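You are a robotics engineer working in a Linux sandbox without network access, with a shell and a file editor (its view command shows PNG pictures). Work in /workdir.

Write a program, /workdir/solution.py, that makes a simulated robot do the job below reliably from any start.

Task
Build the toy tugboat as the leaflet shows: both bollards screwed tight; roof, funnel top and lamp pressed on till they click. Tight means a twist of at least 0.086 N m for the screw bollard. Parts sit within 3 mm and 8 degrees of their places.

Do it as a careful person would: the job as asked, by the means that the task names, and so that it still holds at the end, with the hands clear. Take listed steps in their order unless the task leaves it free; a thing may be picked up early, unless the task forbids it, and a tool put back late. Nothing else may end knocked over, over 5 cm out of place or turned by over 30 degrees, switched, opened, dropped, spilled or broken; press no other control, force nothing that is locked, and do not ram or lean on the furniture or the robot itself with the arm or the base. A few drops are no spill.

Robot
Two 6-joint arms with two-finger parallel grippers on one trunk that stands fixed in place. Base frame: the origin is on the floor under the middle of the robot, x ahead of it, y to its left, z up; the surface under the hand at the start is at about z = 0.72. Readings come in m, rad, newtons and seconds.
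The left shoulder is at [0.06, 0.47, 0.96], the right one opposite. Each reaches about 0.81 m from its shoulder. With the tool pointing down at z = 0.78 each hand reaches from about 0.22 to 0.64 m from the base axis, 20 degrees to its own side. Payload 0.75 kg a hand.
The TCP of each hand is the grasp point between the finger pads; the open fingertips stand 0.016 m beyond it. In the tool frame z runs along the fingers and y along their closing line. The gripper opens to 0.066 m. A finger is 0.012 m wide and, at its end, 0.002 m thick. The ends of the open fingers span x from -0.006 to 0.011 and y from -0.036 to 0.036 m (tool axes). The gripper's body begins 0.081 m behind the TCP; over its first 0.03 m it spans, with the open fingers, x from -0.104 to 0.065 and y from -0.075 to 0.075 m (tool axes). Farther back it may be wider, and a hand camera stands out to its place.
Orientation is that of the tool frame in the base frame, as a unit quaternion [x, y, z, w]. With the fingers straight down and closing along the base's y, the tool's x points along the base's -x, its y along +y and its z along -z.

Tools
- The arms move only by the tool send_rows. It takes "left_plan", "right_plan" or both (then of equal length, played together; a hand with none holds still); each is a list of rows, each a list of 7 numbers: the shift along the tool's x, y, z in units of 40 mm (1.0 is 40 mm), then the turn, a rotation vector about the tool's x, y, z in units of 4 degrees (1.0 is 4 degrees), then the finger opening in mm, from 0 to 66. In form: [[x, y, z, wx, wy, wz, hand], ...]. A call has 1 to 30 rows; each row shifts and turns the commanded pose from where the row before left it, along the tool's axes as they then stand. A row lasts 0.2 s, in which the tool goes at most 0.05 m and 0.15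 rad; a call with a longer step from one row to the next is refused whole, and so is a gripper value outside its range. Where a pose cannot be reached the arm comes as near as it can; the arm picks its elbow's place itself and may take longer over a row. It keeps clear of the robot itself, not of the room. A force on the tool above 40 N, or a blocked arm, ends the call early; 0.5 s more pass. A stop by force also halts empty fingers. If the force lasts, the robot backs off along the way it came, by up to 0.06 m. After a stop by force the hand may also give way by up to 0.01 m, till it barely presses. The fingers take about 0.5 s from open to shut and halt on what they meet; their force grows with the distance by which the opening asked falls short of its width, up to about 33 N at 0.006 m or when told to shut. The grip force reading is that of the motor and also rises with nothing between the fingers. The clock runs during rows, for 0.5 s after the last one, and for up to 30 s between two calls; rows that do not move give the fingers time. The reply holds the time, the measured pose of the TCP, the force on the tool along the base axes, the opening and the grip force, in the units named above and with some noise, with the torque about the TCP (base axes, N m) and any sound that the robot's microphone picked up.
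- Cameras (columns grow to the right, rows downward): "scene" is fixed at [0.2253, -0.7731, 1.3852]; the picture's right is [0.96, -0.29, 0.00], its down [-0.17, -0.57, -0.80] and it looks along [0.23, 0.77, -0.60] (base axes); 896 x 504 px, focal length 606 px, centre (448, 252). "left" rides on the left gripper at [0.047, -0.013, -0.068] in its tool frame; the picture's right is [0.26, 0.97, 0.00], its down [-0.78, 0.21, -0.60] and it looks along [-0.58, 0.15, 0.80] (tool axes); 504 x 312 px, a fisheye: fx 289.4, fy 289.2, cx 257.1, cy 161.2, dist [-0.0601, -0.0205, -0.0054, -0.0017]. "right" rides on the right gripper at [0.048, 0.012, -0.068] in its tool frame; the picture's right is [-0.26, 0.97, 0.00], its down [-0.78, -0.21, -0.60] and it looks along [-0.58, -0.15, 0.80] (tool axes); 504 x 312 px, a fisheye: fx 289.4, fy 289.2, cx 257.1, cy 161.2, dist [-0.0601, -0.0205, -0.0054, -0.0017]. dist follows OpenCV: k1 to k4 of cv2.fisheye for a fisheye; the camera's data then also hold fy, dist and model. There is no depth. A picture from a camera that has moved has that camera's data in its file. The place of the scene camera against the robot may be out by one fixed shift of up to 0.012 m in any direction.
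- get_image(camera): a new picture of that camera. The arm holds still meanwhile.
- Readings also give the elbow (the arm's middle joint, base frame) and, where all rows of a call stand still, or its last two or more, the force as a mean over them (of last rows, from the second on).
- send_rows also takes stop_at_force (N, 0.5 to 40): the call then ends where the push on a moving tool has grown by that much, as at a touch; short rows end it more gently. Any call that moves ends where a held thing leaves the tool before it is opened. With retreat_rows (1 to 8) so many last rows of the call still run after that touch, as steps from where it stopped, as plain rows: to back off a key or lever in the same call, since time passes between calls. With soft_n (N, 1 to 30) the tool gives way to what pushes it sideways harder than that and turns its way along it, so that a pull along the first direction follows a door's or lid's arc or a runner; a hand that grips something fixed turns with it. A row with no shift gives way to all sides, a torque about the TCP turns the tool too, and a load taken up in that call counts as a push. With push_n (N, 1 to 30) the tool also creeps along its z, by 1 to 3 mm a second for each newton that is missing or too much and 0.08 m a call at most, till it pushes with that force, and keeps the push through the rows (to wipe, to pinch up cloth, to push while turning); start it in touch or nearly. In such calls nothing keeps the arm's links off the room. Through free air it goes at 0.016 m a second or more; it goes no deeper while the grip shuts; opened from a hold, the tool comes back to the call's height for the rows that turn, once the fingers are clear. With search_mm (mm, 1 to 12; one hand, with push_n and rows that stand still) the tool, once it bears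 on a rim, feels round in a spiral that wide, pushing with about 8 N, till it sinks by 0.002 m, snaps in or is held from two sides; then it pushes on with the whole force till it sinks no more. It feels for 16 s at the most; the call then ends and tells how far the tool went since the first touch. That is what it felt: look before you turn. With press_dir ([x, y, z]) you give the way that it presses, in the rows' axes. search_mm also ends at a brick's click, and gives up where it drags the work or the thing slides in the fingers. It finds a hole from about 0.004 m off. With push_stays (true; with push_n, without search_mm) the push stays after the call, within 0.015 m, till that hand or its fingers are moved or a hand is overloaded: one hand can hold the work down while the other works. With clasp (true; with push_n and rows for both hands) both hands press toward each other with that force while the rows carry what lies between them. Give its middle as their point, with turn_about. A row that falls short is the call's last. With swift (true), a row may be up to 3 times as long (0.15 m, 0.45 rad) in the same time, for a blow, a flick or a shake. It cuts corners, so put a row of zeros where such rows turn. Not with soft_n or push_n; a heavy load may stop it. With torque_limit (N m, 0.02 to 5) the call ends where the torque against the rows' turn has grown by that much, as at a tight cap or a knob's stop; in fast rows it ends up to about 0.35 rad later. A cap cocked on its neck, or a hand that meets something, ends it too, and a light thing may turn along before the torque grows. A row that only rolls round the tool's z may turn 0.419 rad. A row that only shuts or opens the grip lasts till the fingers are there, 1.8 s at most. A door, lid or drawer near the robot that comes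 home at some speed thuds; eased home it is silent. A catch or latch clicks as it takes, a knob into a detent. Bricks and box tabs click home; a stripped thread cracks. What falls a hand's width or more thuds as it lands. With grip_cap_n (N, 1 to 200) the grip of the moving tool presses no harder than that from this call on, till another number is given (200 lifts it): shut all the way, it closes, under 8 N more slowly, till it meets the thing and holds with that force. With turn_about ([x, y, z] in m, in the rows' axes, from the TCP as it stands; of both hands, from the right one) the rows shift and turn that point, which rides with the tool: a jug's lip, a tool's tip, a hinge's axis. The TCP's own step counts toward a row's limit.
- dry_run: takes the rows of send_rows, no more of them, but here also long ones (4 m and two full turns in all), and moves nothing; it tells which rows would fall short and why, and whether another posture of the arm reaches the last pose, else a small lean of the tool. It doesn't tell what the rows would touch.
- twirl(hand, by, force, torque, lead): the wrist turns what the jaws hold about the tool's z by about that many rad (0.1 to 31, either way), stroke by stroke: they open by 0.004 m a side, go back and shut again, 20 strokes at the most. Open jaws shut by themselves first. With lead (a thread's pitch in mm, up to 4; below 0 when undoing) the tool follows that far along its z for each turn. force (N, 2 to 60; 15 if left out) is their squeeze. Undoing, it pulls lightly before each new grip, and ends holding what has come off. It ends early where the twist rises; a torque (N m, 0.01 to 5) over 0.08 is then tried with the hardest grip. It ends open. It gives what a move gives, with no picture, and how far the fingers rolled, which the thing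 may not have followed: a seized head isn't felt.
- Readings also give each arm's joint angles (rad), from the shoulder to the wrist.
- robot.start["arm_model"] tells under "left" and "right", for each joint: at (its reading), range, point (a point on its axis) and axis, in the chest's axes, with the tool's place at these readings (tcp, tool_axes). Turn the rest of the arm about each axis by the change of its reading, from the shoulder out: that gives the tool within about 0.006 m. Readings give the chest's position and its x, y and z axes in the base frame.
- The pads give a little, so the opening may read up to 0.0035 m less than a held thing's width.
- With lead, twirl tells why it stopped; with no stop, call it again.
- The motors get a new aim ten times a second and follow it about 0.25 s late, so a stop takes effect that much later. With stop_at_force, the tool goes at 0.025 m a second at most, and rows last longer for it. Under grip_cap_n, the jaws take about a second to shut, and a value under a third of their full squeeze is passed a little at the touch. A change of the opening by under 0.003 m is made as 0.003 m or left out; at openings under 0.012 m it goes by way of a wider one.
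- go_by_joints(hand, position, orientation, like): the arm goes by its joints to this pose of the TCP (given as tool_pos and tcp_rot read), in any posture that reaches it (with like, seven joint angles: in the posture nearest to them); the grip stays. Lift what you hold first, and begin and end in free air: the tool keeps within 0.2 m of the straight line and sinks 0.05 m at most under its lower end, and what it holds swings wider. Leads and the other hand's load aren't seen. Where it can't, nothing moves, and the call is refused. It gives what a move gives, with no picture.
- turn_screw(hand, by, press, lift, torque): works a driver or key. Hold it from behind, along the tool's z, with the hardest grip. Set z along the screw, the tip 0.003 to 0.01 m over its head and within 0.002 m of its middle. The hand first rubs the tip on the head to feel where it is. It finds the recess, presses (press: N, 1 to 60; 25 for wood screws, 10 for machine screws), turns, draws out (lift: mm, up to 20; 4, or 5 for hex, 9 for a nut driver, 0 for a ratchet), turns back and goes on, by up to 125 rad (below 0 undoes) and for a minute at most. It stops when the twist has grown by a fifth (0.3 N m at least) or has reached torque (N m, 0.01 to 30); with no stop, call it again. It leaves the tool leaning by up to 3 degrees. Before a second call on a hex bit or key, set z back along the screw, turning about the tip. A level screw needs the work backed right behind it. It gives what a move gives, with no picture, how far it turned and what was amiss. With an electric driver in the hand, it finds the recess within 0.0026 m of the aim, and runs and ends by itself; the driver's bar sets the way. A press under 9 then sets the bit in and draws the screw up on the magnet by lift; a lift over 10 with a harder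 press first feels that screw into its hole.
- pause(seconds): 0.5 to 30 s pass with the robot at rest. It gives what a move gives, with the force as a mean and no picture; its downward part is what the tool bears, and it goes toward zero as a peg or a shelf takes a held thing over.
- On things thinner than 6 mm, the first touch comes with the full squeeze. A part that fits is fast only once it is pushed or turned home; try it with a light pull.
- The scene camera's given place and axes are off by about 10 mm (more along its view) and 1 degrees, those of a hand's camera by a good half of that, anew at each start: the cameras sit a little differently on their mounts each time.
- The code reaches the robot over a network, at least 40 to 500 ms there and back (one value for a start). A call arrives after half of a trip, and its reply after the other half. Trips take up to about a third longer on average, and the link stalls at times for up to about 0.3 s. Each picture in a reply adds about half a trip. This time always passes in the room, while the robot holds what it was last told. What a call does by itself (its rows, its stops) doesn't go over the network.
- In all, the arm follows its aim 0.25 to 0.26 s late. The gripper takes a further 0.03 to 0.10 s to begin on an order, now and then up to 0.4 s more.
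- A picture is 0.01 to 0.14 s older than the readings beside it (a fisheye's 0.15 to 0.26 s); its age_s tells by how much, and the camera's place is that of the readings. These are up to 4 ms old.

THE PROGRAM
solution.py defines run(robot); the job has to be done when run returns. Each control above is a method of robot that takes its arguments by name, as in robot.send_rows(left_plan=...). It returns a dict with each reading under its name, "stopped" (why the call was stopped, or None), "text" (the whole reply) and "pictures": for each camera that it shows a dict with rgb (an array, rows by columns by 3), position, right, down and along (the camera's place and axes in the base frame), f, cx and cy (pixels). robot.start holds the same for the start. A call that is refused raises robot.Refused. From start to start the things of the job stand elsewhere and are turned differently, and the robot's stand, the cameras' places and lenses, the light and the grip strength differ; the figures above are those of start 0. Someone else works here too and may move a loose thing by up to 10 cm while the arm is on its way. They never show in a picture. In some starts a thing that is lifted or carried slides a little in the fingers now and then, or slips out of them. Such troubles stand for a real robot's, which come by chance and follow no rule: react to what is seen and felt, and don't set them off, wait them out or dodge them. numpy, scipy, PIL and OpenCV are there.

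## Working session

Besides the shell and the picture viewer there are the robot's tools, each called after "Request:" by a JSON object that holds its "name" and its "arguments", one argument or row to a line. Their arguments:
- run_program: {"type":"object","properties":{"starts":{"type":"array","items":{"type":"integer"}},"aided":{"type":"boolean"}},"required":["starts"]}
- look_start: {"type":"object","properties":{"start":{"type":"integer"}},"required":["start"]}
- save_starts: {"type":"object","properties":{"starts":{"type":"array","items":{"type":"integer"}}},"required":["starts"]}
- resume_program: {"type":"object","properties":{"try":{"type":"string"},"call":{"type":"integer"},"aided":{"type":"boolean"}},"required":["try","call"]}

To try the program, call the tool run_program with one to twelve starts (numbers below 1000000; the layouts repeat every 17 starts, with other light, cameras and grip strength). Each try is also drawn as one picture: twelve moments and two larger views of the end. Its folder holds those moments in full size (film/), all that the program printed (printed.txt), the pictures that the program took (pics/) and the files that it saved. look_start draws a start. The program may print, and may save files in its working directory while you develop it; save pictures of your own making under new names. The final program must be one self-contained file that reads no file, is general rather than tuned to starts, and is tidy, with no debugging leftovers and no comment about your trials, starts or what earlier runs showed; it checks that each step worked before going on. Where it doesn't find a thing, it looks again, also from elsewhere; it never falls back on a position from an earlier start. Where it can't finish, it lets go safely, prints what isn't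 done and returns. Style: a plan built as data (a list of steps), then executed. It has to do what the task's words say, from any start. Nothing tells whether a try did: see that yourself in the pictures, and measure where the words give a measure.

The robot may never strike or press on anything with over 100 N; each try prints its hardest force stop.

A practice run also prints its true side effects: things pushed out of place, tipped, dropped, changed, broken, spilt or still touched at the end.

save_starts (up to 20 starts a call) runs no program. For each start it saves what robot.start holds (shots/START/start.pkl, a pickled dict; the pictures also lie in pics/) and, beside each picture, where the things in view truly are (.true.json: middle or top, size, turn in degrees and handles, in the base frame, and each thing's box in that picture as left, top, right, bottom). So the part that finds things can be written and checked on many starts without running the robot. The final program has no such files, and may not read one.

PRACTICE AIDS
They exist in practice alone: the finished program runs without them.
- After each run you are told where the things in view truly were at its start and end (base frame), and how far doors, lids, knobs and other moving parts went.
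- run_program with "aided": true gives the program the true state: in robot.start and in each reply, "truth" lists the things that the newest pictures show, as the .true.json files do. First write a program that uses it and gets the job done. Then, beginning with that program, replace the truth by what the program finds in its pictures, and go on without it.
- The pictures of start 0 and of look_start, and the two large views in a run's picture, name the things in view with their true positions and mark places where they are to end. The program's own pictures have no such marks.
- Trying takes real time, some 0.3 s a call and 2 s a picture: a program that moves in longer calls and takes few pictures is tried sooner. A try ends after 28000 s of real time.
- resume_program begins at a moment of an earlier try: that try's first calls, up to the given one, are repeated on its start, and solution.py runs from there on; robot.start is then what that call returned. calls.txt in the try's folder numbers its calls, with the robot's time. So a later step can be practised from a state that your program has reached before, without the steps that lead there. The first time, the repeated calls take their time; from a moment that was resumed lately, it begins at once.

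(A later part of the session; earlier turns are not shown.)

```bash
cd /workdir/src; cat arm.py
```

```text
from vis import *
# ---------------------------------------------------------------- the arms

SHOULDERS = {"left": (0.06, 0.47, 0.96), "right": (0.06, -0.47, 0.96)}
MOUNTS = {"left": (0.0475, -0.0126, -0.0674, -0.5443, -0.4190, 1.2634),
          "right": (0.0475, 0.0126, -0.0672, -0.4489, -0.5820, 1.7590)}
UPPER_ARM, FOREARM, HAND = np.array([0.06, 0.0, 0.3]), 0.3, 0.1998
TOOL_AXES = np.array([[0.0, 0, 1], [0, 1, 0], [-1, 0, 0]])
JOINT_LOW = np.array([-2.9, -1.5, 0.36, -2.4, 0.26, -2.95])
JOINT_HIGH = np.array([2.9, 1.18, 2.75, 2.4, 2.1, 2.95])
COMPLIANCE = 1 / np.array([260.0, 380, 330, 110, 55, 15])
GOING_ON, TURNING_BACK = np.array([0.3, 0.06, 0.1]), np.array([6.0, 9, 9])
DYING = np.array([0.7, 1, 1, 0.9, 0.8, 0.65, 0.5, 0.35, 0])
WIDE_OPEN = 66 * MM


def linkage(joints):
    """Axes and pivots of the six joints and the tool's pose, all seen from the shoulder."""
    waist = rot_z(joints[0])
    upper = waist @ rot_y(joints[1])
    fore = upper @ rot_y(joints[2] - np.pi / 2)
    cuff = fore @ rot_x(joints[3]) @ rot_y(joints[4])
    elbow = upper @ UPPER_ARM
    wrist = elbow + fore[:, 0] * FOREARM
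    axes = np.array([UP, waist[:, 1], waist[:, 1], fore[:, 0], cuff[:, 1], cuff[:, 0]])
    pivots = np.array([np.zeros(3), np.zeros(3), elbow, wrist, wrist, wrist])
    return axes, pivots, frame(wrist + cuff[:, 0] * HAND, cuff @ rot_x(joints[5]) @ TOOL_AXES)


def jacobian(joints, point=(0, 0, 0)):
    """Shift of a point of the tool and turn of the tool for each joint, in the shoulder's axes."""
    axes, pivots, tool = linkage(joints)
    return np.hstack([cross(axes, carry(tool, point) - pivots), axes]).T


def joints_for(tool):
    """Joint angles for one or many tool poses seen from the shoulder; nan where the arm is too short."""
    x, y, z = tool[..., :3, 0], tool[..., :3, 1], tool[..., :3, 2]
    wrist = tool[..., :3, 3] - z * HAND
    waist, out, up = np.arctan2(wrist[..., 1], wrist[..., 0]), np.hypot(wrist[..., 0], wrist[..., 1]), wrist[..., 2]
    upper, span = np.linalg.norm(UPPER_ARM), np.hypot(out, up)
    cosine = (upper ** 2 + span ** 2 - FOREARM ** 2) / (2 * upper * span)
    rise = np.arctan2(out, up) - np.arccos(np.where(np.abs(cosine) <= 1, cosine, np.nan))
    shoulder = rise - np.arctan2(UPPER_ARM[0], UPPER_ARM[2])
    dip = np.arctan2(out - upper * np.sin(rise), up - upper * np.cos(rise))
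    ahead = np.stack([np.cos(waist) * np.sin(dip), np.sin(waist) * np.sin(dip), np.cos(dip)], -1)
    aside = np.stack([-np.sin(waist), np.cos(waist), 0 * waist], -1)
    roll = np.arctan2((aside * z).sum(-1), -(cross(ahead, aside) * z).sum(-1))
    bend = np.arccos(np.clip((ahead * z).sum(-1), -1, 1))
    twist = np.arctan2((ahead * y).sum(-1), -(ahead * x).sum(-1))
    return np.stack([waist, shoulder, dip - shoulder, roll, bend, twist], -1)


def tool_turn(yaw, tilt):
    """The tool pointing down and tilted toward the heading `yaw`, with its camera behind."""
    return rot_z(yaw) @ rot_y(-tilt) @ np.diag([-1.0, 1, -1])


def eased(count):
    """Fractions of a move that starts and ends gently."""
    speed = np.minimum(np.minimum(np.arange(count) + 0.6, 0.5 * np.arange(count)[::-1] + 0.2), 1.6)
    return np.cumsum(speed) / speed.sum()


class Setback(Exception):
    """Something did not work, and the step has to be taken up anew."""


class Arm:
    """One arm with its calibration. It makes up for the lag that friction gives each joint."""

    def __init__(self, link, side):
        self.link, self.side, self.mirror = link, side, 1 if side == "right" else -1
        self.shoulder = frame(SHOULDERS[side])
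        self.nominal_mount = nudge(np.array(MOUNTS[side]))
        self.base, self.zero, self.mount, self.trim = self.shoulder.copy(), np.zeros(6), self.nominal_mount.copy(), np.eye(4)
        self.grip, self.board_colour = WIDE_OPEN, np.array(PAINTS["teal"], float)
        self.way, self.learnt, self.shakes = np.zeros(6), np.zeros((2, 6)), 0
        self.read(link.reply)
        self.aim, self.in_step = self.joints.copy(), False
        self.rest = self.joints_at(frame((0.33, -0.47 * self.mirror, 1.0), tool_turn(0, 0)))

    def read(self, reply):
        side, mirror = self.side, self.mirror
        self.angles = np.array(reply[f"{side}_joint angles"])[[0, 1, 3, 4, 5, 6]] * (mirror, 1, 1, mirror, 1, mirror)
        self.joints = self.fused(frame(reply[f"{side}_tool_pos"], Rotation.from_quat(reply[f"{side}_tcp_rot"]).as_matrix()))
        self.opening = reply[f"{side}_opening"]
        self.force = np.array(reply[f"{side}_force"])
        self.twist = np.array(reply[f"{side}_ft_torque"]) @ -linkage(self.joints)[2][:3, 2]

    def fused(self, reading):
        """The joint angles that agree best with both the coarse joint readings and a reading of the tool's pose."""
        tool, read = linkage(self.angles)[2], inverse(self.shoulder) @ reading
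        miss = np.concatenate([read[:3, 3] - tool[:3, 3], vector_of(read[:3, :3] @ tool[:3, :3].T)])
        weight = np.repeat([1 / 0.05, 1 / 1.2], 3)
        slope = jacobian(self.angles) * weight[:, None]
        return self.angles + np.linalg.solve(slope.T @ slope + np.eye(6) / 1.5 ** 2, slope.T @ (miss * weight))

    def photograph(self):
        picture = Picture(self.link.robot.get_image(camera=self.side)["pictures"][self.side])
        self.joints = self.fused(picture.given @ inverse(self.nominal_mount))
        return picture

    def pose_at(self, joints):
        return self.trim @ self.base @ linkage(joints + self.zero)[2]

    @property
    def pose(self):
        return self.pose_at(self.joints)

    def joints_at(self, pose):
        return joints_for(inverse(self.trim @ self.base) @ pose) - self.zero

    def reaches(self, pose):
        joints = self.joints_at(pose)
        return ((joints > JOINT_LOW) & (joints < JOINT_HIGH)).all(-1)

    def bearing(self, point):
        return np.arctan2(*(point - self.base[:3, 3])[1::-1])

    def lag(self, joints, way):
        """How far each joint comes to rest from its aim after moving the given way."""
        pivots = linkage(joints)[1]
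        outward = np.array([np.cos(joints[0]), np.sin(joints[0]), 0])
        load = max((7.4 * pivots[2] + 12.3 * pivots[3]) @ outward + 0.3, 2.0)
        rising = np.array([-4.8, 0.8 * load, 0.5, -3.0, -3.0, -6.0]) * 1e-3 + self.learnt[0]
        falling = np.array([4.8, 4.2 * load, 23.0, 3.5, 4.5, 6.0]) * 1e-3 + self.learnt[1]
        return (rising + falling) / 2 + way * (rising - falling) / 2

    def send(self, aims, **options):
        """Play a series of aims for the joints, one a row."""
        rows, last = [], self.aim
        for aim in aims:
            step = step_of(inverse(linkage(last)[2]) @ linkage(aim)[2])
            count = int(max(np.linalg.norm(step[:3]) / 0.046, np.linalg.norm(step[3:]) / 0.14)) + 1
            poses = [linkage(joints)[2] for joints in np.linspace(last, aim, count + 1)]
            for a, b in zip(poses, poses[1:]):
                step = step_of(inverse(a) @ b)
                rows.append([float(v) for v in (*step[:3] / 0.04, *np.degrees(step[3:]) / 4, self.grip / MM)])
            last = aim
        self.aim = last
        for start in range(0, len(rows), 30):
            reply = self.link.call("send_rows", **{f"{self.side}_plan": rows[start:start + 30]}, **options)
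            if reply["stopped"] or any("out of reach" in key for key in reply):
                self.aim, self.way, self.in_step = self.joints.copy(), np.zeros(6), False
                return False
        return True

    def follow(self, path, free=True, **options):
        """Take the joints through a path, one point a row. Only moves in free air teach the lag."""
        start, held, aim, aims = self.joints, self.joints.copy(), self.aim.copy(), []
        for k, joints in enumerate(path):
            ahead = path[min(k + 1, len(path) - 1)] - held
            turning = (ahead * self.way <= 0) & (np.abs(ahead) > np.array([1, 2, 3, 1, 1, 2]) * 1e-3)
            self.way = np.where(turning, np.sign(ahead), self.way)
            moving = turning | ((joints - held) * self.way > 1e-5)
            held = np.where(moving, joints, held)
            aim = np.where(moving, joints - self.lag(joints, self.way), aim)
            aims.append(aim)
        if not self.send(aims, **options):
            return False
        if free:
            miss = np.clip(self.joints - self.aim - self.lag(self.joints, self.way), -0.01, 0.01)
            moved = np.abs(held - start) > 1e-3
            for row, way in enumerate((1, -1)):
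                self.learnt[row] = np.clip(self.learnt[row] + 0.4 * miss * (moved & (self.way == way)), -0.015, 0.015)
        return True

    def path_to(self, start, goal, pace=1.0):
        """Rows of a move that is straight in the joints."""
        poses = [linkage(joints)[2] for joints in np.linspace(start, goal, 5)]
        steps = np.array([step_of(inverse(a) @ b) for a, b in zip(poses, poses[1:])])
        length = max(np.linalg.norm(steps[:, :3], axis=1).sum() / 0.038, np.linalg.norm(steps[:, 3:], axis=1).sum() / 0.13,
                     np.abs(goal - start).max() / 0.2)
        return start + (goal - start) * eased(int(length / pace + 2.8))[:, None]

    def line_to(self, start, goal, pace=1.0):
        """Rows of a move of the tool along a straight line, from joint angles to a pose."""
        first = self.pose_at(start)
        turn, shift = vector_of(first[:3, :3].T @ goal[:3, :3]), goal[:3, 3] - first[:3, 3]
        length = max(np.linalg.norm(shift) / 0.02, np.linalg.norm(turn) / 0.1)
        path = self.joints_at(np.array([frame(first[:3, 3] + shift * part, first[:3, :3] @ rot_of(turn * part))
                                        for part in eased(int(length / pace + 2.6))]))
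        if not ((path > JOINT_LOW - 0.08) & (path < JOINT_HIGH + 0.04)).all():
            raise Setback(f"the {self.side} arm cannot follow its line")
        return path

    def slide(self, goal, pace=1.0, free=True):
        return self.follow(self.line_to(self.joints, goal, pace), free)

    def offset(self, goal, marks):
        """How far some points of the tool are from where they are in `goal`: sideways at most, and upward on average."""
        miss = carry(self.pose, marks) - carry(goal, marks)
        return np.hypot(miss[:, 0], miss[:, 1]).max(), miss[:, 2].mean()

    def steer(self, goal, marks, drop=0.0, shake=2.2 * MM):
        """A small, exact move that brings the marks over their places in `goal` and lowers them by `drop`.

        The big joints only go on the way they last went. The wrist does the rest, in a dying shake that beats its friction."""
        axes, pose, joints = (self.trim @ self.base)[:3, :3], self.pose, self.joints + self.zero
        slopes = [np.kron(np.eye(2), axes) @ jacobian(joints, mark) for mark in marks]
        across, upward = 1 / np.sqrt(len(marks)), 0.4 if drop else 0.03
        slope = np.vstack([across * each[:2] for each in slopes] + [upward * np.mean(slopes, 0)[2], 0.012 * slopes[0][3:]])
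        miss = np.concatenate([across * (carry(goal, marks) - carry(pose, marks))[:, :2].ravel(), [-upward * drop],
                               0.012 * vector_of(goal[:3, :3] @ pose[:3, :3].T)])
        choices = []
        for big in np.ndindex(2, 2, 2):
            some = slope * (*big, 1, 1, 1)
            step = np.linalg.solve(some.T @ some + 1e-5 * np.eye(6), some.T @ miss)
            toll = np.where((step * self.way)[:3] > 0, GOING_ON, TURNING_BACK) @ big
            choices.append((np.linalg.norm(slope @ step - miss) ** 2 + toll * MM ** 2, step))
        step = min(choices, key=lambda choice: choice[0])[1]
        way = np.where(step == 0, self.way, np.sign(step)) * (1, 1, 1, 0, 0, 0)
        start = self.aim + self.lag(self.joints, self.way) - self.lag(self.joints, way)
        turn = np.arange(len(DYING)) * 0.8 * np.pi + self.shakes
        roll = np.sin(turn) / max(np.sin(joints[4]), 0.45)
        wobble = np.column_stack([np.zeros((len(turn), 3)), roll, np.cos(turn), -roll * np.cos(joints[4]) + np.cos(turn + 1)])
        progress = np.minimum(np.arange(1, len(turn) + 1) / 4, 1)
        self.way, self.shakes = way, self.shakes + 1
        return self.send(start + step * progress[:, None] + wobble * DYING[:, None] * shake / HAND)

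    def press(self, force, rows=3, **options):
        """Let the robot push straight down with some force; afterwards its aim is only roughly known."""
        lower = self.joints_at(shifted(self.pose, -UP * 2 * MM))
        down = unit(step_of(inverse(linkage(self.joints)[2]) @ linkage(lower)[2])[:3])
        reply = self.link.call("send_rows", **{f"{self.side}_plan": [[0.0] * 6 + [self.grip / MM]] * rows},
                               push_n=force, press_dir=down.tolist(), **options)
        self.aim, self.way, self.in_step = self.joints - self.lag(self.joints, np.zeros(6)), np.zeros(6), False
        return reply

    def ease_off(self):
        """Stop pushing, and stay in place."""
        self.way = np.zeros(6)
        self.send([self.joints - self.lag(self.joints, self.way)])

    def set_grip(self, opening, rows=1, **options):
        opening = float(np.clip(opening, 0, WIDE_OPEN))
        if opening != self.grip or options:
            self.grip = opening
            self.send([self.aim] * rows, **options)

    def get_in_step(self):
        """Tell the arm its aim outright, so that the rows that follow start from a known pose."""
        self.aim = self.joints - self.lag(self.joints, np.zeros(6))
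        pose = self.shoulder @ linkage(self.aim)[2]
        self.link.call("go_by_joints", hand=self.side, position=pose[:3, 3].tolist(),
                       orientation=Rotation.from_matrix(pose[:3, :3]).as_quat().tolist(),
                       like=self.link.reply[f"{self.side}_joint angles"])
        self.way, self.in_step = np.zeros(6), True


class Link:
    """The line to the robot; every reply updates both arms."""

    def __init__(self, robot):
        self.robot, self.reply = robot, robot.start
        self.arms = [Arm(self, side) for side in ("right", "left")]

    def call(self, name, **arguments):
        self.reply = getattr(self.robot, name)(**arguments)
        for arm in self.arms:
            arm.read(self.reply)
        return self.reply
```

```bash
cd /workdir/src; cat space.py scene.py
```

```text
from arm import *
from parts import *
# ---------------------------------------------------------------- free space

PAD = np.array([3.6, 0.0, 12.9]) * MM
GAZE = unit([0.0, -0.33, 1.0])
MARGINS = ((0, 0.2), (1, 0.4), (2, 0.6), (4, 0.8), (7, 0.8), (12, 12.0))
AMPLE = len(MARGINS)
STAND_FRONT, STAND_TOP = 0.19, 0.836
HAND_BOXES = (((-28, 28), (-79, 79), (-115, -78)), ((-110, -20), (-29, 29), (-140, -84)),
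              ((20, 70), (-5, 31), (-112, -62)), ((-35, 35), (-35, 35), (-230, -115)))
KNUCKLE = ((-30, 29), (6, 30), (-81, -37))
FINGER_POINTS, KNUCKLE_POINTS = FINGERS[1].skin(3 * MM), Shape().box(*KNUCKLE, "finger").done().skin(9 * MM)
FINGER_POINTS = FINGER_POINTS[FINGER_POINTS[:, 2] > -0.04]
PALM_POINTS = np.concatenate([Shape().box(*box, "finger").done().skin(10 * MM) for box in HAND_BOXES])


def paired(points, opening):
    one = points + (0, opening / 2, 0)
    return np.concatenate([one, one * (1, -1, 1)])


def palm_points(arm, opening):
    return np.concatenate([PALM_POINTS * (1, arm.mirror, 1), paired(KNUCKLE_POINTS, opening)])


def hand_points(arm, opening):
    return np.concatenate([palm_points(arm, opening), paired(FINGER_POINTS, opening)])


def height_map(parts, corner, cells, cell, floor):
    top = np.full(cells, floor, np.float32)
    faces = [carry(part.pose, part.shape.vertices)[part.shape.quads[part.shape.normals @ part.pose[2, :3] > 0.02]] for part in parts]
    for face in sorted((face for some in faces for face in some), key=lambda face: face[:, 2].max()):
        cv2.fillConvexPoly(top, np.round((face[:, :2] - corner)[:, ::-1] / cell * 16).astype(np.int32), float(face[:, 2].max()), shift=4)
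    return top


class Ground:
    """Height maps of all that stands on the table, each with a wider margin than the one before."""

    def __init__(self, parts, back_wall=(1, 0), floor=TABLE_TOP, corner=(0.1, -0.6), size=(800, 1200)):
        self.corner, self.size = np.array(corner), np.array(size)
        top = height_map(parts, self.corner, size, MM, floor)
        beyond = corner[0] + np.arange(size[0]) * MM - back_wall[0]
        behind = np.abs(corner[1] + np.arange(size[1]) * MM - back_wall[1]) < 0.3
        top = np.maximum(top, floor + np.clip(1.75 * beyond, 0, 0.33)[:, None] * behind).astype(np.float32)
        if floor == TABLE_TOP:
            top[:int((STAND_FRONT - corner[0]) / MM)] = STAND_TOP
        maps, grown = [], 0
        for across, above in MARGINS:
            top = cv2.dilate(top, cv2.getStructuringElement(cv2.MORPH_ELLIPSE, (2 * (across - grown) + 1,) * 2))
            maps.append(top + np.float32(above * MM))
            grown = across
        self.maps = np.stack(maps, -1).reshape(-1, AMPLE)

    def cells(self, points):
        cell = np.clip(((points[..., :2] - self.corner) / MM + 0.5).astype(int), 0, self.size - 1)
        return cell[..., 0] * self.size[1] + cell[..., 1]

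    def room(self, poses, points):
        """For each pose, how many of the margins the points keep; 0 is a collision."""
        kept = np.zeros(len(poses), int)
        for start in range(0, len(poses), 100):
            some = poses[start:start + 100]
            placed = points @ some[:, :3, :3].transpose(0, 2, 1) + some[:, None, :3, 3]
            cells, kept[start:start + 100] = self.cells(placed), AMPLE
            pose, point = np.nonzero(self.maps[cells, -1] > placed[..., 2])
            np.minimum.at(kept, start + pose, (self.maps[cells[pose, point]] <= placed[pose, point, 2:]).sum(1))
        return kept

    def hides(self, target, eyes):
        """Whether something stands between a point and each of the eyes."""
        line = target + unit(eyes - target)[:, None] * np.arange(0.025, 0.12, 0.003)[:, None]
        return (self.maps[self.cells(line), 2] > line[..., 2]).any(1)


def raised(arm, joints, height):
    """The joints that hold the tool at a height, drawn toward the shoulder as far as the reach demands."""
    pose = arm.pose_at(joints)
    lift, inward = max(height - pose[2, 3], 0), unit((arm.base[:3, 3] - pose[:3, 3]) * (1, 1, 0))
    for ease, back in ((ease, back) for ease in (1, 0.7, 0.4, 0) for back in np.arange(0, 0.6 * lift + MM, 0.005)):
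        turn = rot_of(vector_of(tool_turn(heading(pose) + np.pi, 0) @ pose[:3, :3].T) * (1 - ease))
        high = frame(pose[:3, 3] + UP * lift + inward * back, turn @ pose[:3, :3])
        if arm.reaches(high) and np.abs(arm.joints_at(high) - joints).max() < 1.5:
            return arm.joints_at(high)
    return joints


def route(arm, ground, goal, points):
    """The lowest series of joint angles that takes the points, which ride with the tool, clear to the goal."""
    start, best = arm.joints, None
    ends = [arm.pose_at(start), arm.pose_at(goal)]
    tight = ground.room(np.array(ends), points)
    for lift in (None, 0.0, 0.025, 0.05, 0.08, 0.12, 0.17, 0.23):
        stops = [start, goal]
        if lift is not None:
            stops[1:1] = [raised(arm, joints, max(end[2, 3] for end in ends) + lift) for joints in stops]
        poses = np.array([arm.pose_at(joints) for a, b in zip(stops, stops[1:])
                          for joints in np.linspace(a, b, int(np.abs(b - a).max() / 0.025) + 2)])
        due = np.full(len(poses), AMPLE)
        for end, room in zip(ends, tight):
            if room < AMPLE:
                due = np.minimum(due, room + np.linalg.norm(poses[:, :3, 3] - end[:3, 3], axis=1) // 0.012)
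        short = np.maximum(due - ground.room(poses, points), 0).max()
        if best is None or short < best[0]:
            best = short, stops
        if short == 0:
            break
    if best[0] > 2:
        raise Setback(f"the {arm.side} arm has no free way")
    stops = best[1]
    return [stop for before, stop in zip(stops, stops[1:]) if np.abs(stop - before).max() > 1e-3]


def viewpoint(arm, ground, target, distance, taken=(), slant=0.45):
    """Joint angles from which the hand's camera sees a point well, and from another side than the eyes in `taken`."""
    ahead, poses = arm.bearing(target), []
    for yaw, tilt in ((ahead + yaw, tilt) for yaw in np.radians(range(-150, 151, 15)) for tilt in np.radians(range(-40, 41, 10))):
        turn = tool_turn(yaw, tilt)
        poses.append(frame(target - turn @ carry(arm.mount, GAZE * distance), turn))
    poses = np.array(poses)
    poses = poses[arm.reaches(poses)]
    poses = poses[ground.room(poses - frame(UP * 0.015, np.zeros((3, 3))), hand_points(arm, WIDE_OPEN)) == AMPLE]
    if not len(poses):
        return None
    eyes, joints = (poses @ arm.mount)[:, :3, 3], arm.joints_at(poses)
    sights = unit(eyes - target)
    cost = 4 * (np.arccos(sights[:, 2]) - slant) ** 2 + 0.25 * np.abs(joints - arm.joints).max(1) + 3 * ground.hides(target, eyes)
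    cost += 0.3 * np.maximum(0.6 - joints[:, [2, 4]], 0).sum(1) / 0.3 + 0.1 * np.abs(joints[:, 5])
    for eye in taken:
        cost += 1.5 * np.exp(-0.5 * (np.linalg.norm(sights - unit(eye - target), axis=1) / 0.35) ** 2)
    return joints[cost.argmin()]
from space import *
# ---------------------------------------------------------------- what the cameras tell

FLAT = np.array([30 * MM, 30 * MM, 1e-6, 1e-6, 1e-6, 1.0])
SLACK = np.array([0.35 * MM] * 3 + [0.002] * 3)
ARM_SPREAD = np.array([0.01] * 3 + [0.03] * 3 + [0.001] + [0.03] * 5)
KNUCKLES = {side: Shape().box((-32, 29), sorted((side * 9, side * 45)), (-81, -39), "finger").done() for side in (-1, 1)}


class Shot:
    """A picture with the joint angles at which it was taken."""

    def __init__(self, arm, picture):
        self.arm, self.picture, self.joints, self.opening = arm, picture, arm.joints.copy(), arm.opening
        self.slack, self.masks = np.eye(4), None
        self.slack = inverse(self.camera) @ arm.trim @ self.camera
        board = picture.board_colour()
        arm.board_colour = arm.board_colour if board is None else board
        picture.sort_hues(arm.board_colour)

    @property
    def camera(self):
        return self.arm.base @ linkage(self.joints + self.arm.zero)[2] @ self.arm.mount @ self.slack

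    def hand(self, shapes=FINGERS):
        tool = self.camera @ inverse(self.arm.mount)
        return [(shape, tool @ frame((0, side * self.opening / 2, 0))) for side, shape in shapes.items()]

    def sketch(self, bodies):
        """The distance and the hue of the bodies at every third pixel."""
        cells = np.stack(np.meshgrid(*(np.arange(1, size, 3) for size in self.picture.size)), -1)
        depth, _, _, hue = render(self.camera, bodies, self.picture.rays(cells.reshape(-1, 2)))
        return depth.reshape(cells.shape[:2]), hue.reshape(cells.shape[:2])

    def guard(self, held=False):
        """The pixels that the hand may cover; a held part is seen up to the very fingers."""
        if self.masks is None:
            masks = [np.isfinite(self.sketch(self.hand(shapes))[0]).repeat(3, 0).repeat(3, 1) for shapes in (KNUCKLES, FINGERS)]
            self.masks = [cv2.dilate(mask.astype(np.uint8), np.ones((9, 9))) > 0 for mask in (masks[0] | masks[1], masks[0])]
        return self.masks[held]

    def shows(self, point):
        seen = carry(inverse(self.camera), point)
        pixel = self.picture.project(seen)
        return seen[2] > 0 and self.picture.holds(pixel, 8) and not self.guard()[int(pixel[1]), int(pixel[0])]

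    def edges(self, parts, wanted, reach, spacing=3.0, held=False):
        bodies = [(part.shape, part.pose) for part in parts] + self.hand()
        found = expected_edges(self.picture, self.camera, bodies, [parts.index(part) for part in wanted], spacing, self.guard(held))
        return [(part, match_edges(self.picture, edges, reach)) for part, edges in zip(wanted, found) if len(edges.depth)]


def in_frame(terms, pose, target):
    """Turn derivatives by a motion in the frame `pose` into those by a motion in the frame `target`."""
    local = inverse(target) @ pose
    shift = terms[:, :3] @ local[:3, :3].T
    return np.hstack([shift, terms[:, 3:] @ local[:3, :3].T + cross(local[:3, 3], shift)])


def find_mount(arm, shots):
    """Work out how the camera sits on the hand from the outlines of the fingers."""
    shifts = (np.array(list(np.ndindex(15, 15, 19))) - (7, 7, 9)) * (2, 2, 2.5) * MM
    score, arm.mount = np.zeros(len(shifts)), arm.nominal_mount

    def outlines(shot):
        fingers = [(shape, frame((0, side * shot.opening / 2, 0))) for side, shape in FINGERS.items()]
        found = expected_edges(shot.picture, arm.mount, fingers, (0, 1), 3.0)
        return [(inverse(arm.mount) @ pose, edges.only(edges.border)) for (_, pose), edges in zip(fingers, found)]

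    for shot in shots:
        grey = np.log(shot.picture.soft.max(2) + 5)
        bright = cv2.GaussianBlur(np.clip(grey, *np.percentile(grey, (20, 50))), (0, 0), 1.5)
        for _, edges in outlines(shot):
            edges = edges.only((edges.points[:, 2] > -0.025) & (np.arange(len(edges.depth)) % 2 == 0))
            for way in (-1, 1):
                points = shot.picture.rays(edges.pixels + way * 6 * edges.normals) * edges.depth[:, None]
                cell = np.clip(shot.picture.project(points - shifts[:, None]).astype(int), 0, shot.picture.size - 1)
                score += way * bright[cell[..., 1], cell[..., 0]] @ np.sign(edges.step[:, 0])
    arm.mount = arm.nominal_mount @ frame(shifts[score.argmax()])
    prior = np.diag(np.repeat([0.01, 0.015], 3) ** -2.0)
    for reach in (12, 8, 6, 4, 3, 2, 2):
        normal, pull, fits = prior.copy(), prior @ step_of(inverse(arm.nominal_mount) @ arm.mount), []
        for shot in shots:
            for local, edges in outlines(shot):
                miss, slope, weight = edge_terms(shot.picture, local, match_edges(shot.picture, edges, reach), max(0.6, 0.35 * reach))
                slope = -in_frame(slope, local, np.eye(4))
                normal, pull = normal + slope.T @ (slope * weight[:, None]), pull + slope.T @ (weight * miss)
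                fits.extend((np.abs(miss) < 0.8) & (weight > 0))
        arm.mount = arm.mount @ nudge(-np.linalg.solve(normal, pull))
    return np.mean(fits)


def calibrate(shots, parts, loose, reaches):
    """Adjust the arms, the pictures and the loose parts together till the parts' edges fit all pictures."""
    arms = list(dict.fromkeys(shot.arm for shot in shots))
    places, size = {}, 0
    for thing, count in [(arm, 12) for arm in arms] + [(thing, 6) for thing in shots + loose]:
        places[thing], size = np.arange(size, size + count), size + count
    for reach in reaches:
        found = [(shot, part, edges) for shot in shots for part, edges in shot.edges(parts, parts, reach, 4.0 + reach / 4)]
        for scale in (max(0.8, 0.6 * reach), max(0.6, 0.3 * reach)):
            spread, pull = np.zeros(size), np.zeros(size)
            for arm in arms:
                spread[places[arm]], pull[places[arm]] = ARM_SPREAD, np.append(step_of(inverse(arm.shoulder) @ arm.base), arm.zero)
            for shot in shots:
                spread[places[shot]], pull[places[shot]] = SLACK * max(1, reach / 6), step_of(shot.slack)
            for part in loose:
                spread[places[part]] = FLAT * (0.2, 0.2, 1, 1, 1, 0.2)
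            normal, pull, chains, fits = np.diag(spread ** -2), pull / spread ** 2, {}, {shot: [0] for shot in shots}
            for shot in shots:
                axes, pivots, _ = linkage(shot.joints + shot.arm.zero)
                joints = np.hstack([cross(pivots, axes), axes])
                chains[shot] = shot.camera, np.vstack([np.eye(6), joints]).T
            for shot, part, edges in found:
                camera, chain = chains[shot]
                miss, slope, weight = edge_terms(shot.picture, inverse(camera) @ part.pose, edges, scale)
                terms = [-in_frame(slope, part.pose, shot.arm.base) @ chain, -in_frame(slope, part.pose, camera)]
                index = [places[shot.arm], places[shot]]
                if part in loose:
                    terms.append(in_frame(slope, part.pose, frame(part.pose[:3, 3])))
                    index.append(places[part])
                terms, index, weight = np.hstack(terms), np.concatenate(index), weight / max(1, reach / 3) ** 2
                normal[np.ix_(index, index)] += terms.T @ (terms * weight[:, None])
                pull[index] += terms.T @ (weight * miss)
                fits[shot].extend((np.abs(miss) < 0.8) & (weight > 0))
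            step = -np.linalg.solve(normal, pull)
            for arm in arms:
                arm.base, arm.zero = arm.base @ nudge(step[places[arm][:6]]), arm.zero + step[places[arm][6:]]
            for shot in shots:
                shot.slack = shot.slack @ nudge(step[places[shot]])
            for part in loose:
                part.pose = frame(part.pose[:3, 3] + step[places[part][:3]], rot_of(step[places[part][3:]]) @ part.pose[:3, :3])
    return np.array([np.mean(fits[shot]) for shot in shots])


def fit(shots, parts, moving, spread, reaches, about=None, held=False):
    """Move some parts as one body till their edges fit the pictures; gives the share of edges that do, and their number."""
    about = frame(moving[0].middle) if about is None else about
    first, total, fits = [part.pose for part in moving], np.zeros(6), []
    for reach in reaches:
        found = [(shot, shot.camera, part, edges) for shot in shots for part, edges in shot.edges(parts, moving, reach, 2.0, held)]
        for scale in (max(0.8, 0.6 * reach), max(0.7, 0.4 * reach), max(0.6, 0.25 * reach)):
            normal, pull, fits = np.diag(spread ** -2.0), total / spread ** 2, []
            doubt = max(1, reach / 2) * max(1, sum(len(entry[3].depth) for entry in found) / 300)
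            for shot, camera, part, edges in found:
                miss, slope, weight = edge_terms(shot.picture, inverse(camera) @ part.pose, edges, scale)
                slope, weight = in_frame(slope, part.pose, shifted(about, about[:3, :3] @ total[:3])), weight / doubt
                normal, pull = normal + slope.T @ (slope * weight[:, None]), pull + slope.T @ (weight * miss)
                fits.extend((np.abs(miss) < 0.9) & (weight > 0))
            total = total - np.linalg.solve(normal, pull)
            for part, pose in zip(moving, first):
                part.pose = about @ nudge(total) @ inverse(about) @ pose
    return np.sum(fits) / (len(fits) + 5), len(fits)


def register(shot, parts, known, spread, reaches):
    """Move the camera of a picture till the edges of the known parts fit it."""
    poses, camera = [part.pose for part in known], shot.camera
    quality = fit([shot], parts, known, spread, reaches, camera)
    shot.slack = shot.slack @ inverse(camera) @ poses[0] @ inverse(known[0].pose) @ camera
    for part, pose in zip(known, poses):
        part.pose = pose
    return quality


def align(shot, parts):
    """Turn the camera of a picture till the colours of known parts roughly fall where they show."""
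    _, hue = shot.sketch([(part.shape, part.pose) for part in parts])
    hue = np.where(cv2.dilate((hue >= 0).astype(np.uint8), np.ones((13, 13))) > 0, np.maximum(hue, HUE_OF["teal"]), -1)
    row, column = np.nonzero((hue >= 0) & ~shot.guard()[1::3, 1::3])
    row, column = (index[::len(index) // 1200 + 1] for index in (row, column))
    if len(row) < 200:
        return
    rays, best = shot.picture.rays(np.column_stack([column, row]) * 3 + 1), np.zeros(3)
    for step, count in ((0.03, 9), (0.01, 7)):
        turns = best + (np.array(list(np.ndindex(count, count, count))) - count // 2) * step
        pixels = shot.picture.project(rays @ Rotation.from_rotvec(turns).as_matrix())
        cell = np.clip(pixels.astype(int), 0, shot.picture.size - 1)
        odds = shot.picture.odds[cell[..., 1] // 2, cell[..., 0] // 2, hue[row, column]]
        seen = shot.picture.holds(pixels) & ~shot.guard()[cell[..., 1], cell[..., 0]]
        best = turns[((odds * seen).sum(1) / (seen.sum(1) + 30) - 300 * (turns ** 2).sum(1)).argmax()]
    shot.slack = shot.slack @ frame(rot=rot_of(best))


class Layers:
    """What the pictures show at a few heights over a patch of the table, leaving out the parts that are known."""

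    LEVELS = np.array([4, 11, 19, 32]) * MM
    patterns = {}

    def __init__(self, shots, parts, low, high, cell, floor=TABLE_TOP):
        self.low, self.cell = np.array(low), cell
        cells = tuple(((np.array(high) - low) / cell).astype(int))
        self.floor = height_map(parts, self.low, cells, cell, floor)
        flat = self.low + np.stack(np.meshgrid(*map(np.arange, cells), indexing="ij"), -1) * cell
        points = np.concatenate([np.dstack([flat, self.floor + level]).reshape(-1, 3) for level in self.LEVELS]).astype(np.float32)
        total, weight = np.zeros((len(points), len(HUES)), np.float32), np.zeros((len(points), 1), np.float32)
        for shot in shots:
            seen = carry(inverse(shot.camera).astype(np.float32), points)
            reach = np.linalg.norm(seen, axis=1)
            index = np.flatnonzero((seen[:, 2] > 0.55 * reach) & (reach < 0.55))
            pixels = shot.picture.project(seen[index])
            inside = shot.picture.holds(pixels)
            index, pixels = index[inside], pixels[inside]
            column, row = (pixels + 0.5).astype(int).T
            depth, hue = shot.sketch([(part.shape, part.pose) for part in parts])
            known = cv2.dilate((hue[..., None] == np.arange(len(HUES))).astype(np.uint8), np.ones((3, 3)))
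            known[..., HUE_OF["teal"]] = 0
            known[..., HUE_OF["steel"]] = known[..., HUE_OF["white"]] = known[..., HUE_OF["steel"]] | known[..., HUE_OF["white"]]
            share = ((depth[row // 3, column // 3] > reach[index]) & ~shot.guard()[row, column]) * (0.2 / reach[index]) ** 3
            total[index] += shot.picture.hues(pixels) * (1 - known[row // 3, column // 3]) * (share[:, None] / 255).astype(np.float32)
            weight[index, 0] += share
        self.odds = ((total @ ALIKE + 0.02 * 0.3) / (weight + 0.02)).reshape(len(self.LEVELS), *cells, -1)
        self.seen = weight.reshape(len(self.LEVELS), *cells)[0]

    def pattern(self, kind, rest):
        """How a part shows in the layers when it is seen from all round: a zero-mean mask for each level and hue."""
        key = kind, rest, self.cell
        if key not in self.patterns:
            corners = carry(kind.rests[rest], kind.shape.vertices)
            middle = (corners.min(0) + corners.max(0)) / 2 * (1, 1, 0)
            pose, half = shifted(kind.rests[rest], -middle), int((np.hypot(*(corners - middle).T[:2]).max() + 0.01) / self.cell)
            flat = (np.array(list(np.ndindex(2 * half + 1, 2 * half + 1))) - half) * self.cell
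            masks = {}
            for k, height in enumerate(self.LEVELS[self.LEVELS < max(corners[:, 2].max() + MM, 0.005)]):
                points, shares = np.column_stack([flat, np.full(len(flat), height)]), np.zeros((len(flat), len(HUES)))
                for eye in [0.25 * UP] + [rot_z(turn * np.pi / 4) @ (0.13, 0, 0.22) for turn in range(8)]:
                    hue = render(frame(eye), [(kind.shape, pose)], unit(points - eye))[3]
                    shares += (hue[:, None] == np.arange(len(HUES))) / 9
                for hue in np.flatnonzero(shares.max(0) > 0.3):
                    mask = shares[:, hue].reshape(2 * half + 1, -1).astype(np.float32)
                    near = cv2.dilate((shares.sum(1) > 0.4).reshape(mask.shape).astype(np.uint8),
                                      cv2.getStructuringElement(cv2.MORPH_ELLIPSE, (2 * int(0.008 / self.cell) + 1,) * 2)) > 0
                    masks[k, hue] = (mask - mask[near].mean()) * near
            scale = sum((mask ** 2).sum() for mask in masks.values())
            self.patterns[key] = pose, {which: mask / scale for which, mask in masks.items()}, half
        return self.patterns[key]

    def guesses(self, kind, rest, count):
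        """The likeliest poses of a part that lies in a given way, with their scores."""
        pose, masks, half = self.pattern(kind, rest)
        on_end = abs(kind.rests[rest][2, 2]) > 0.9
        period = 360 // kind.repeats if on_end else 360
        yaws = np.arange(0, period, 15 if half * self.cell < 0.05 else 7.5 if half * self.cell < 0.1 else 5)
        best, which = np.full(self.floor.shape, -1, np.float32), np.zeros(self.floor.shape)
        for yaw in yaws:
            spin = cv2.getRotationMatrix2D((half, half), yaw, 1)
            score = sum(cv2.filter2D(self.odds[level, ..., hue], -1, cv2.warpAffine(mask, spin, mask.shape))
                        for (level, hue), mask in masks.items())
            which[score > best], best = yaw, np.maximum(best, score)
        found = []
        for _ in range(count):
            cell = np.unravel_index(best.argmax(), best.shape)
            around = tuple(slice(max(k - half // 2, 0), k + half // 2 + 1) for k in cell)
            place = (*(self.low + np.array(cell) * self.cell), np.percentile(self.floor[around], 60))
            found.append((float(best[cell]), frame(place, rot_z(np.radians(which[cell]))) @ pose))
            best[around] = -1
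        return found


def nearest(shots, point, count):
    return sorted((shot for shot in shots if shot.shows(point)), key=lambda shot: np.linalg.norm(shot.camera[:3, 3] - point))[:count]


def around(parts, part):
    """The parts that may hide or back a part, and the part itself."""
    return [other for other in parts if other is not part and
            np.linalg.norm(other.middle - part.middle) < other.shape.radius + part.shape.radius + 0.08] + [part]


def agreement(shots, parts, part):
    """How well the pictures show the part's colours where it should show."""
    odds, bodies = [], [(other.shape, other.pose) for other in parts]
    for shot in shots:
        corners = shot.picture.project(carry(inverse(shot.camera) @ part.pose, part.shape.vertices))
        low, high = np.maximum(corners.min(0), 0), np.minimum(corners.max(0), shot.picture.size - 1)
        pixels = low + np.array(list(np.ndindex(22, 22))) / 21 * np.maximum(high - low, 0)
        pixels = pixels[shot.picture.holds(pixels)]
        _, owner, _, hue = render(shot.camera, bodies + shot.hand(), shot.picture.rays(pixels))
        mine = (owner == parts.index(part)) & (hue >= 0)
        shown = shot.picture.hues(pixels[mine]) @ ALIKE / 255
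        odds.extend(shown[np.arange(mine.sum()), hue[mine]])
    return np.sum(odds) / (len(odds) + 10)
```

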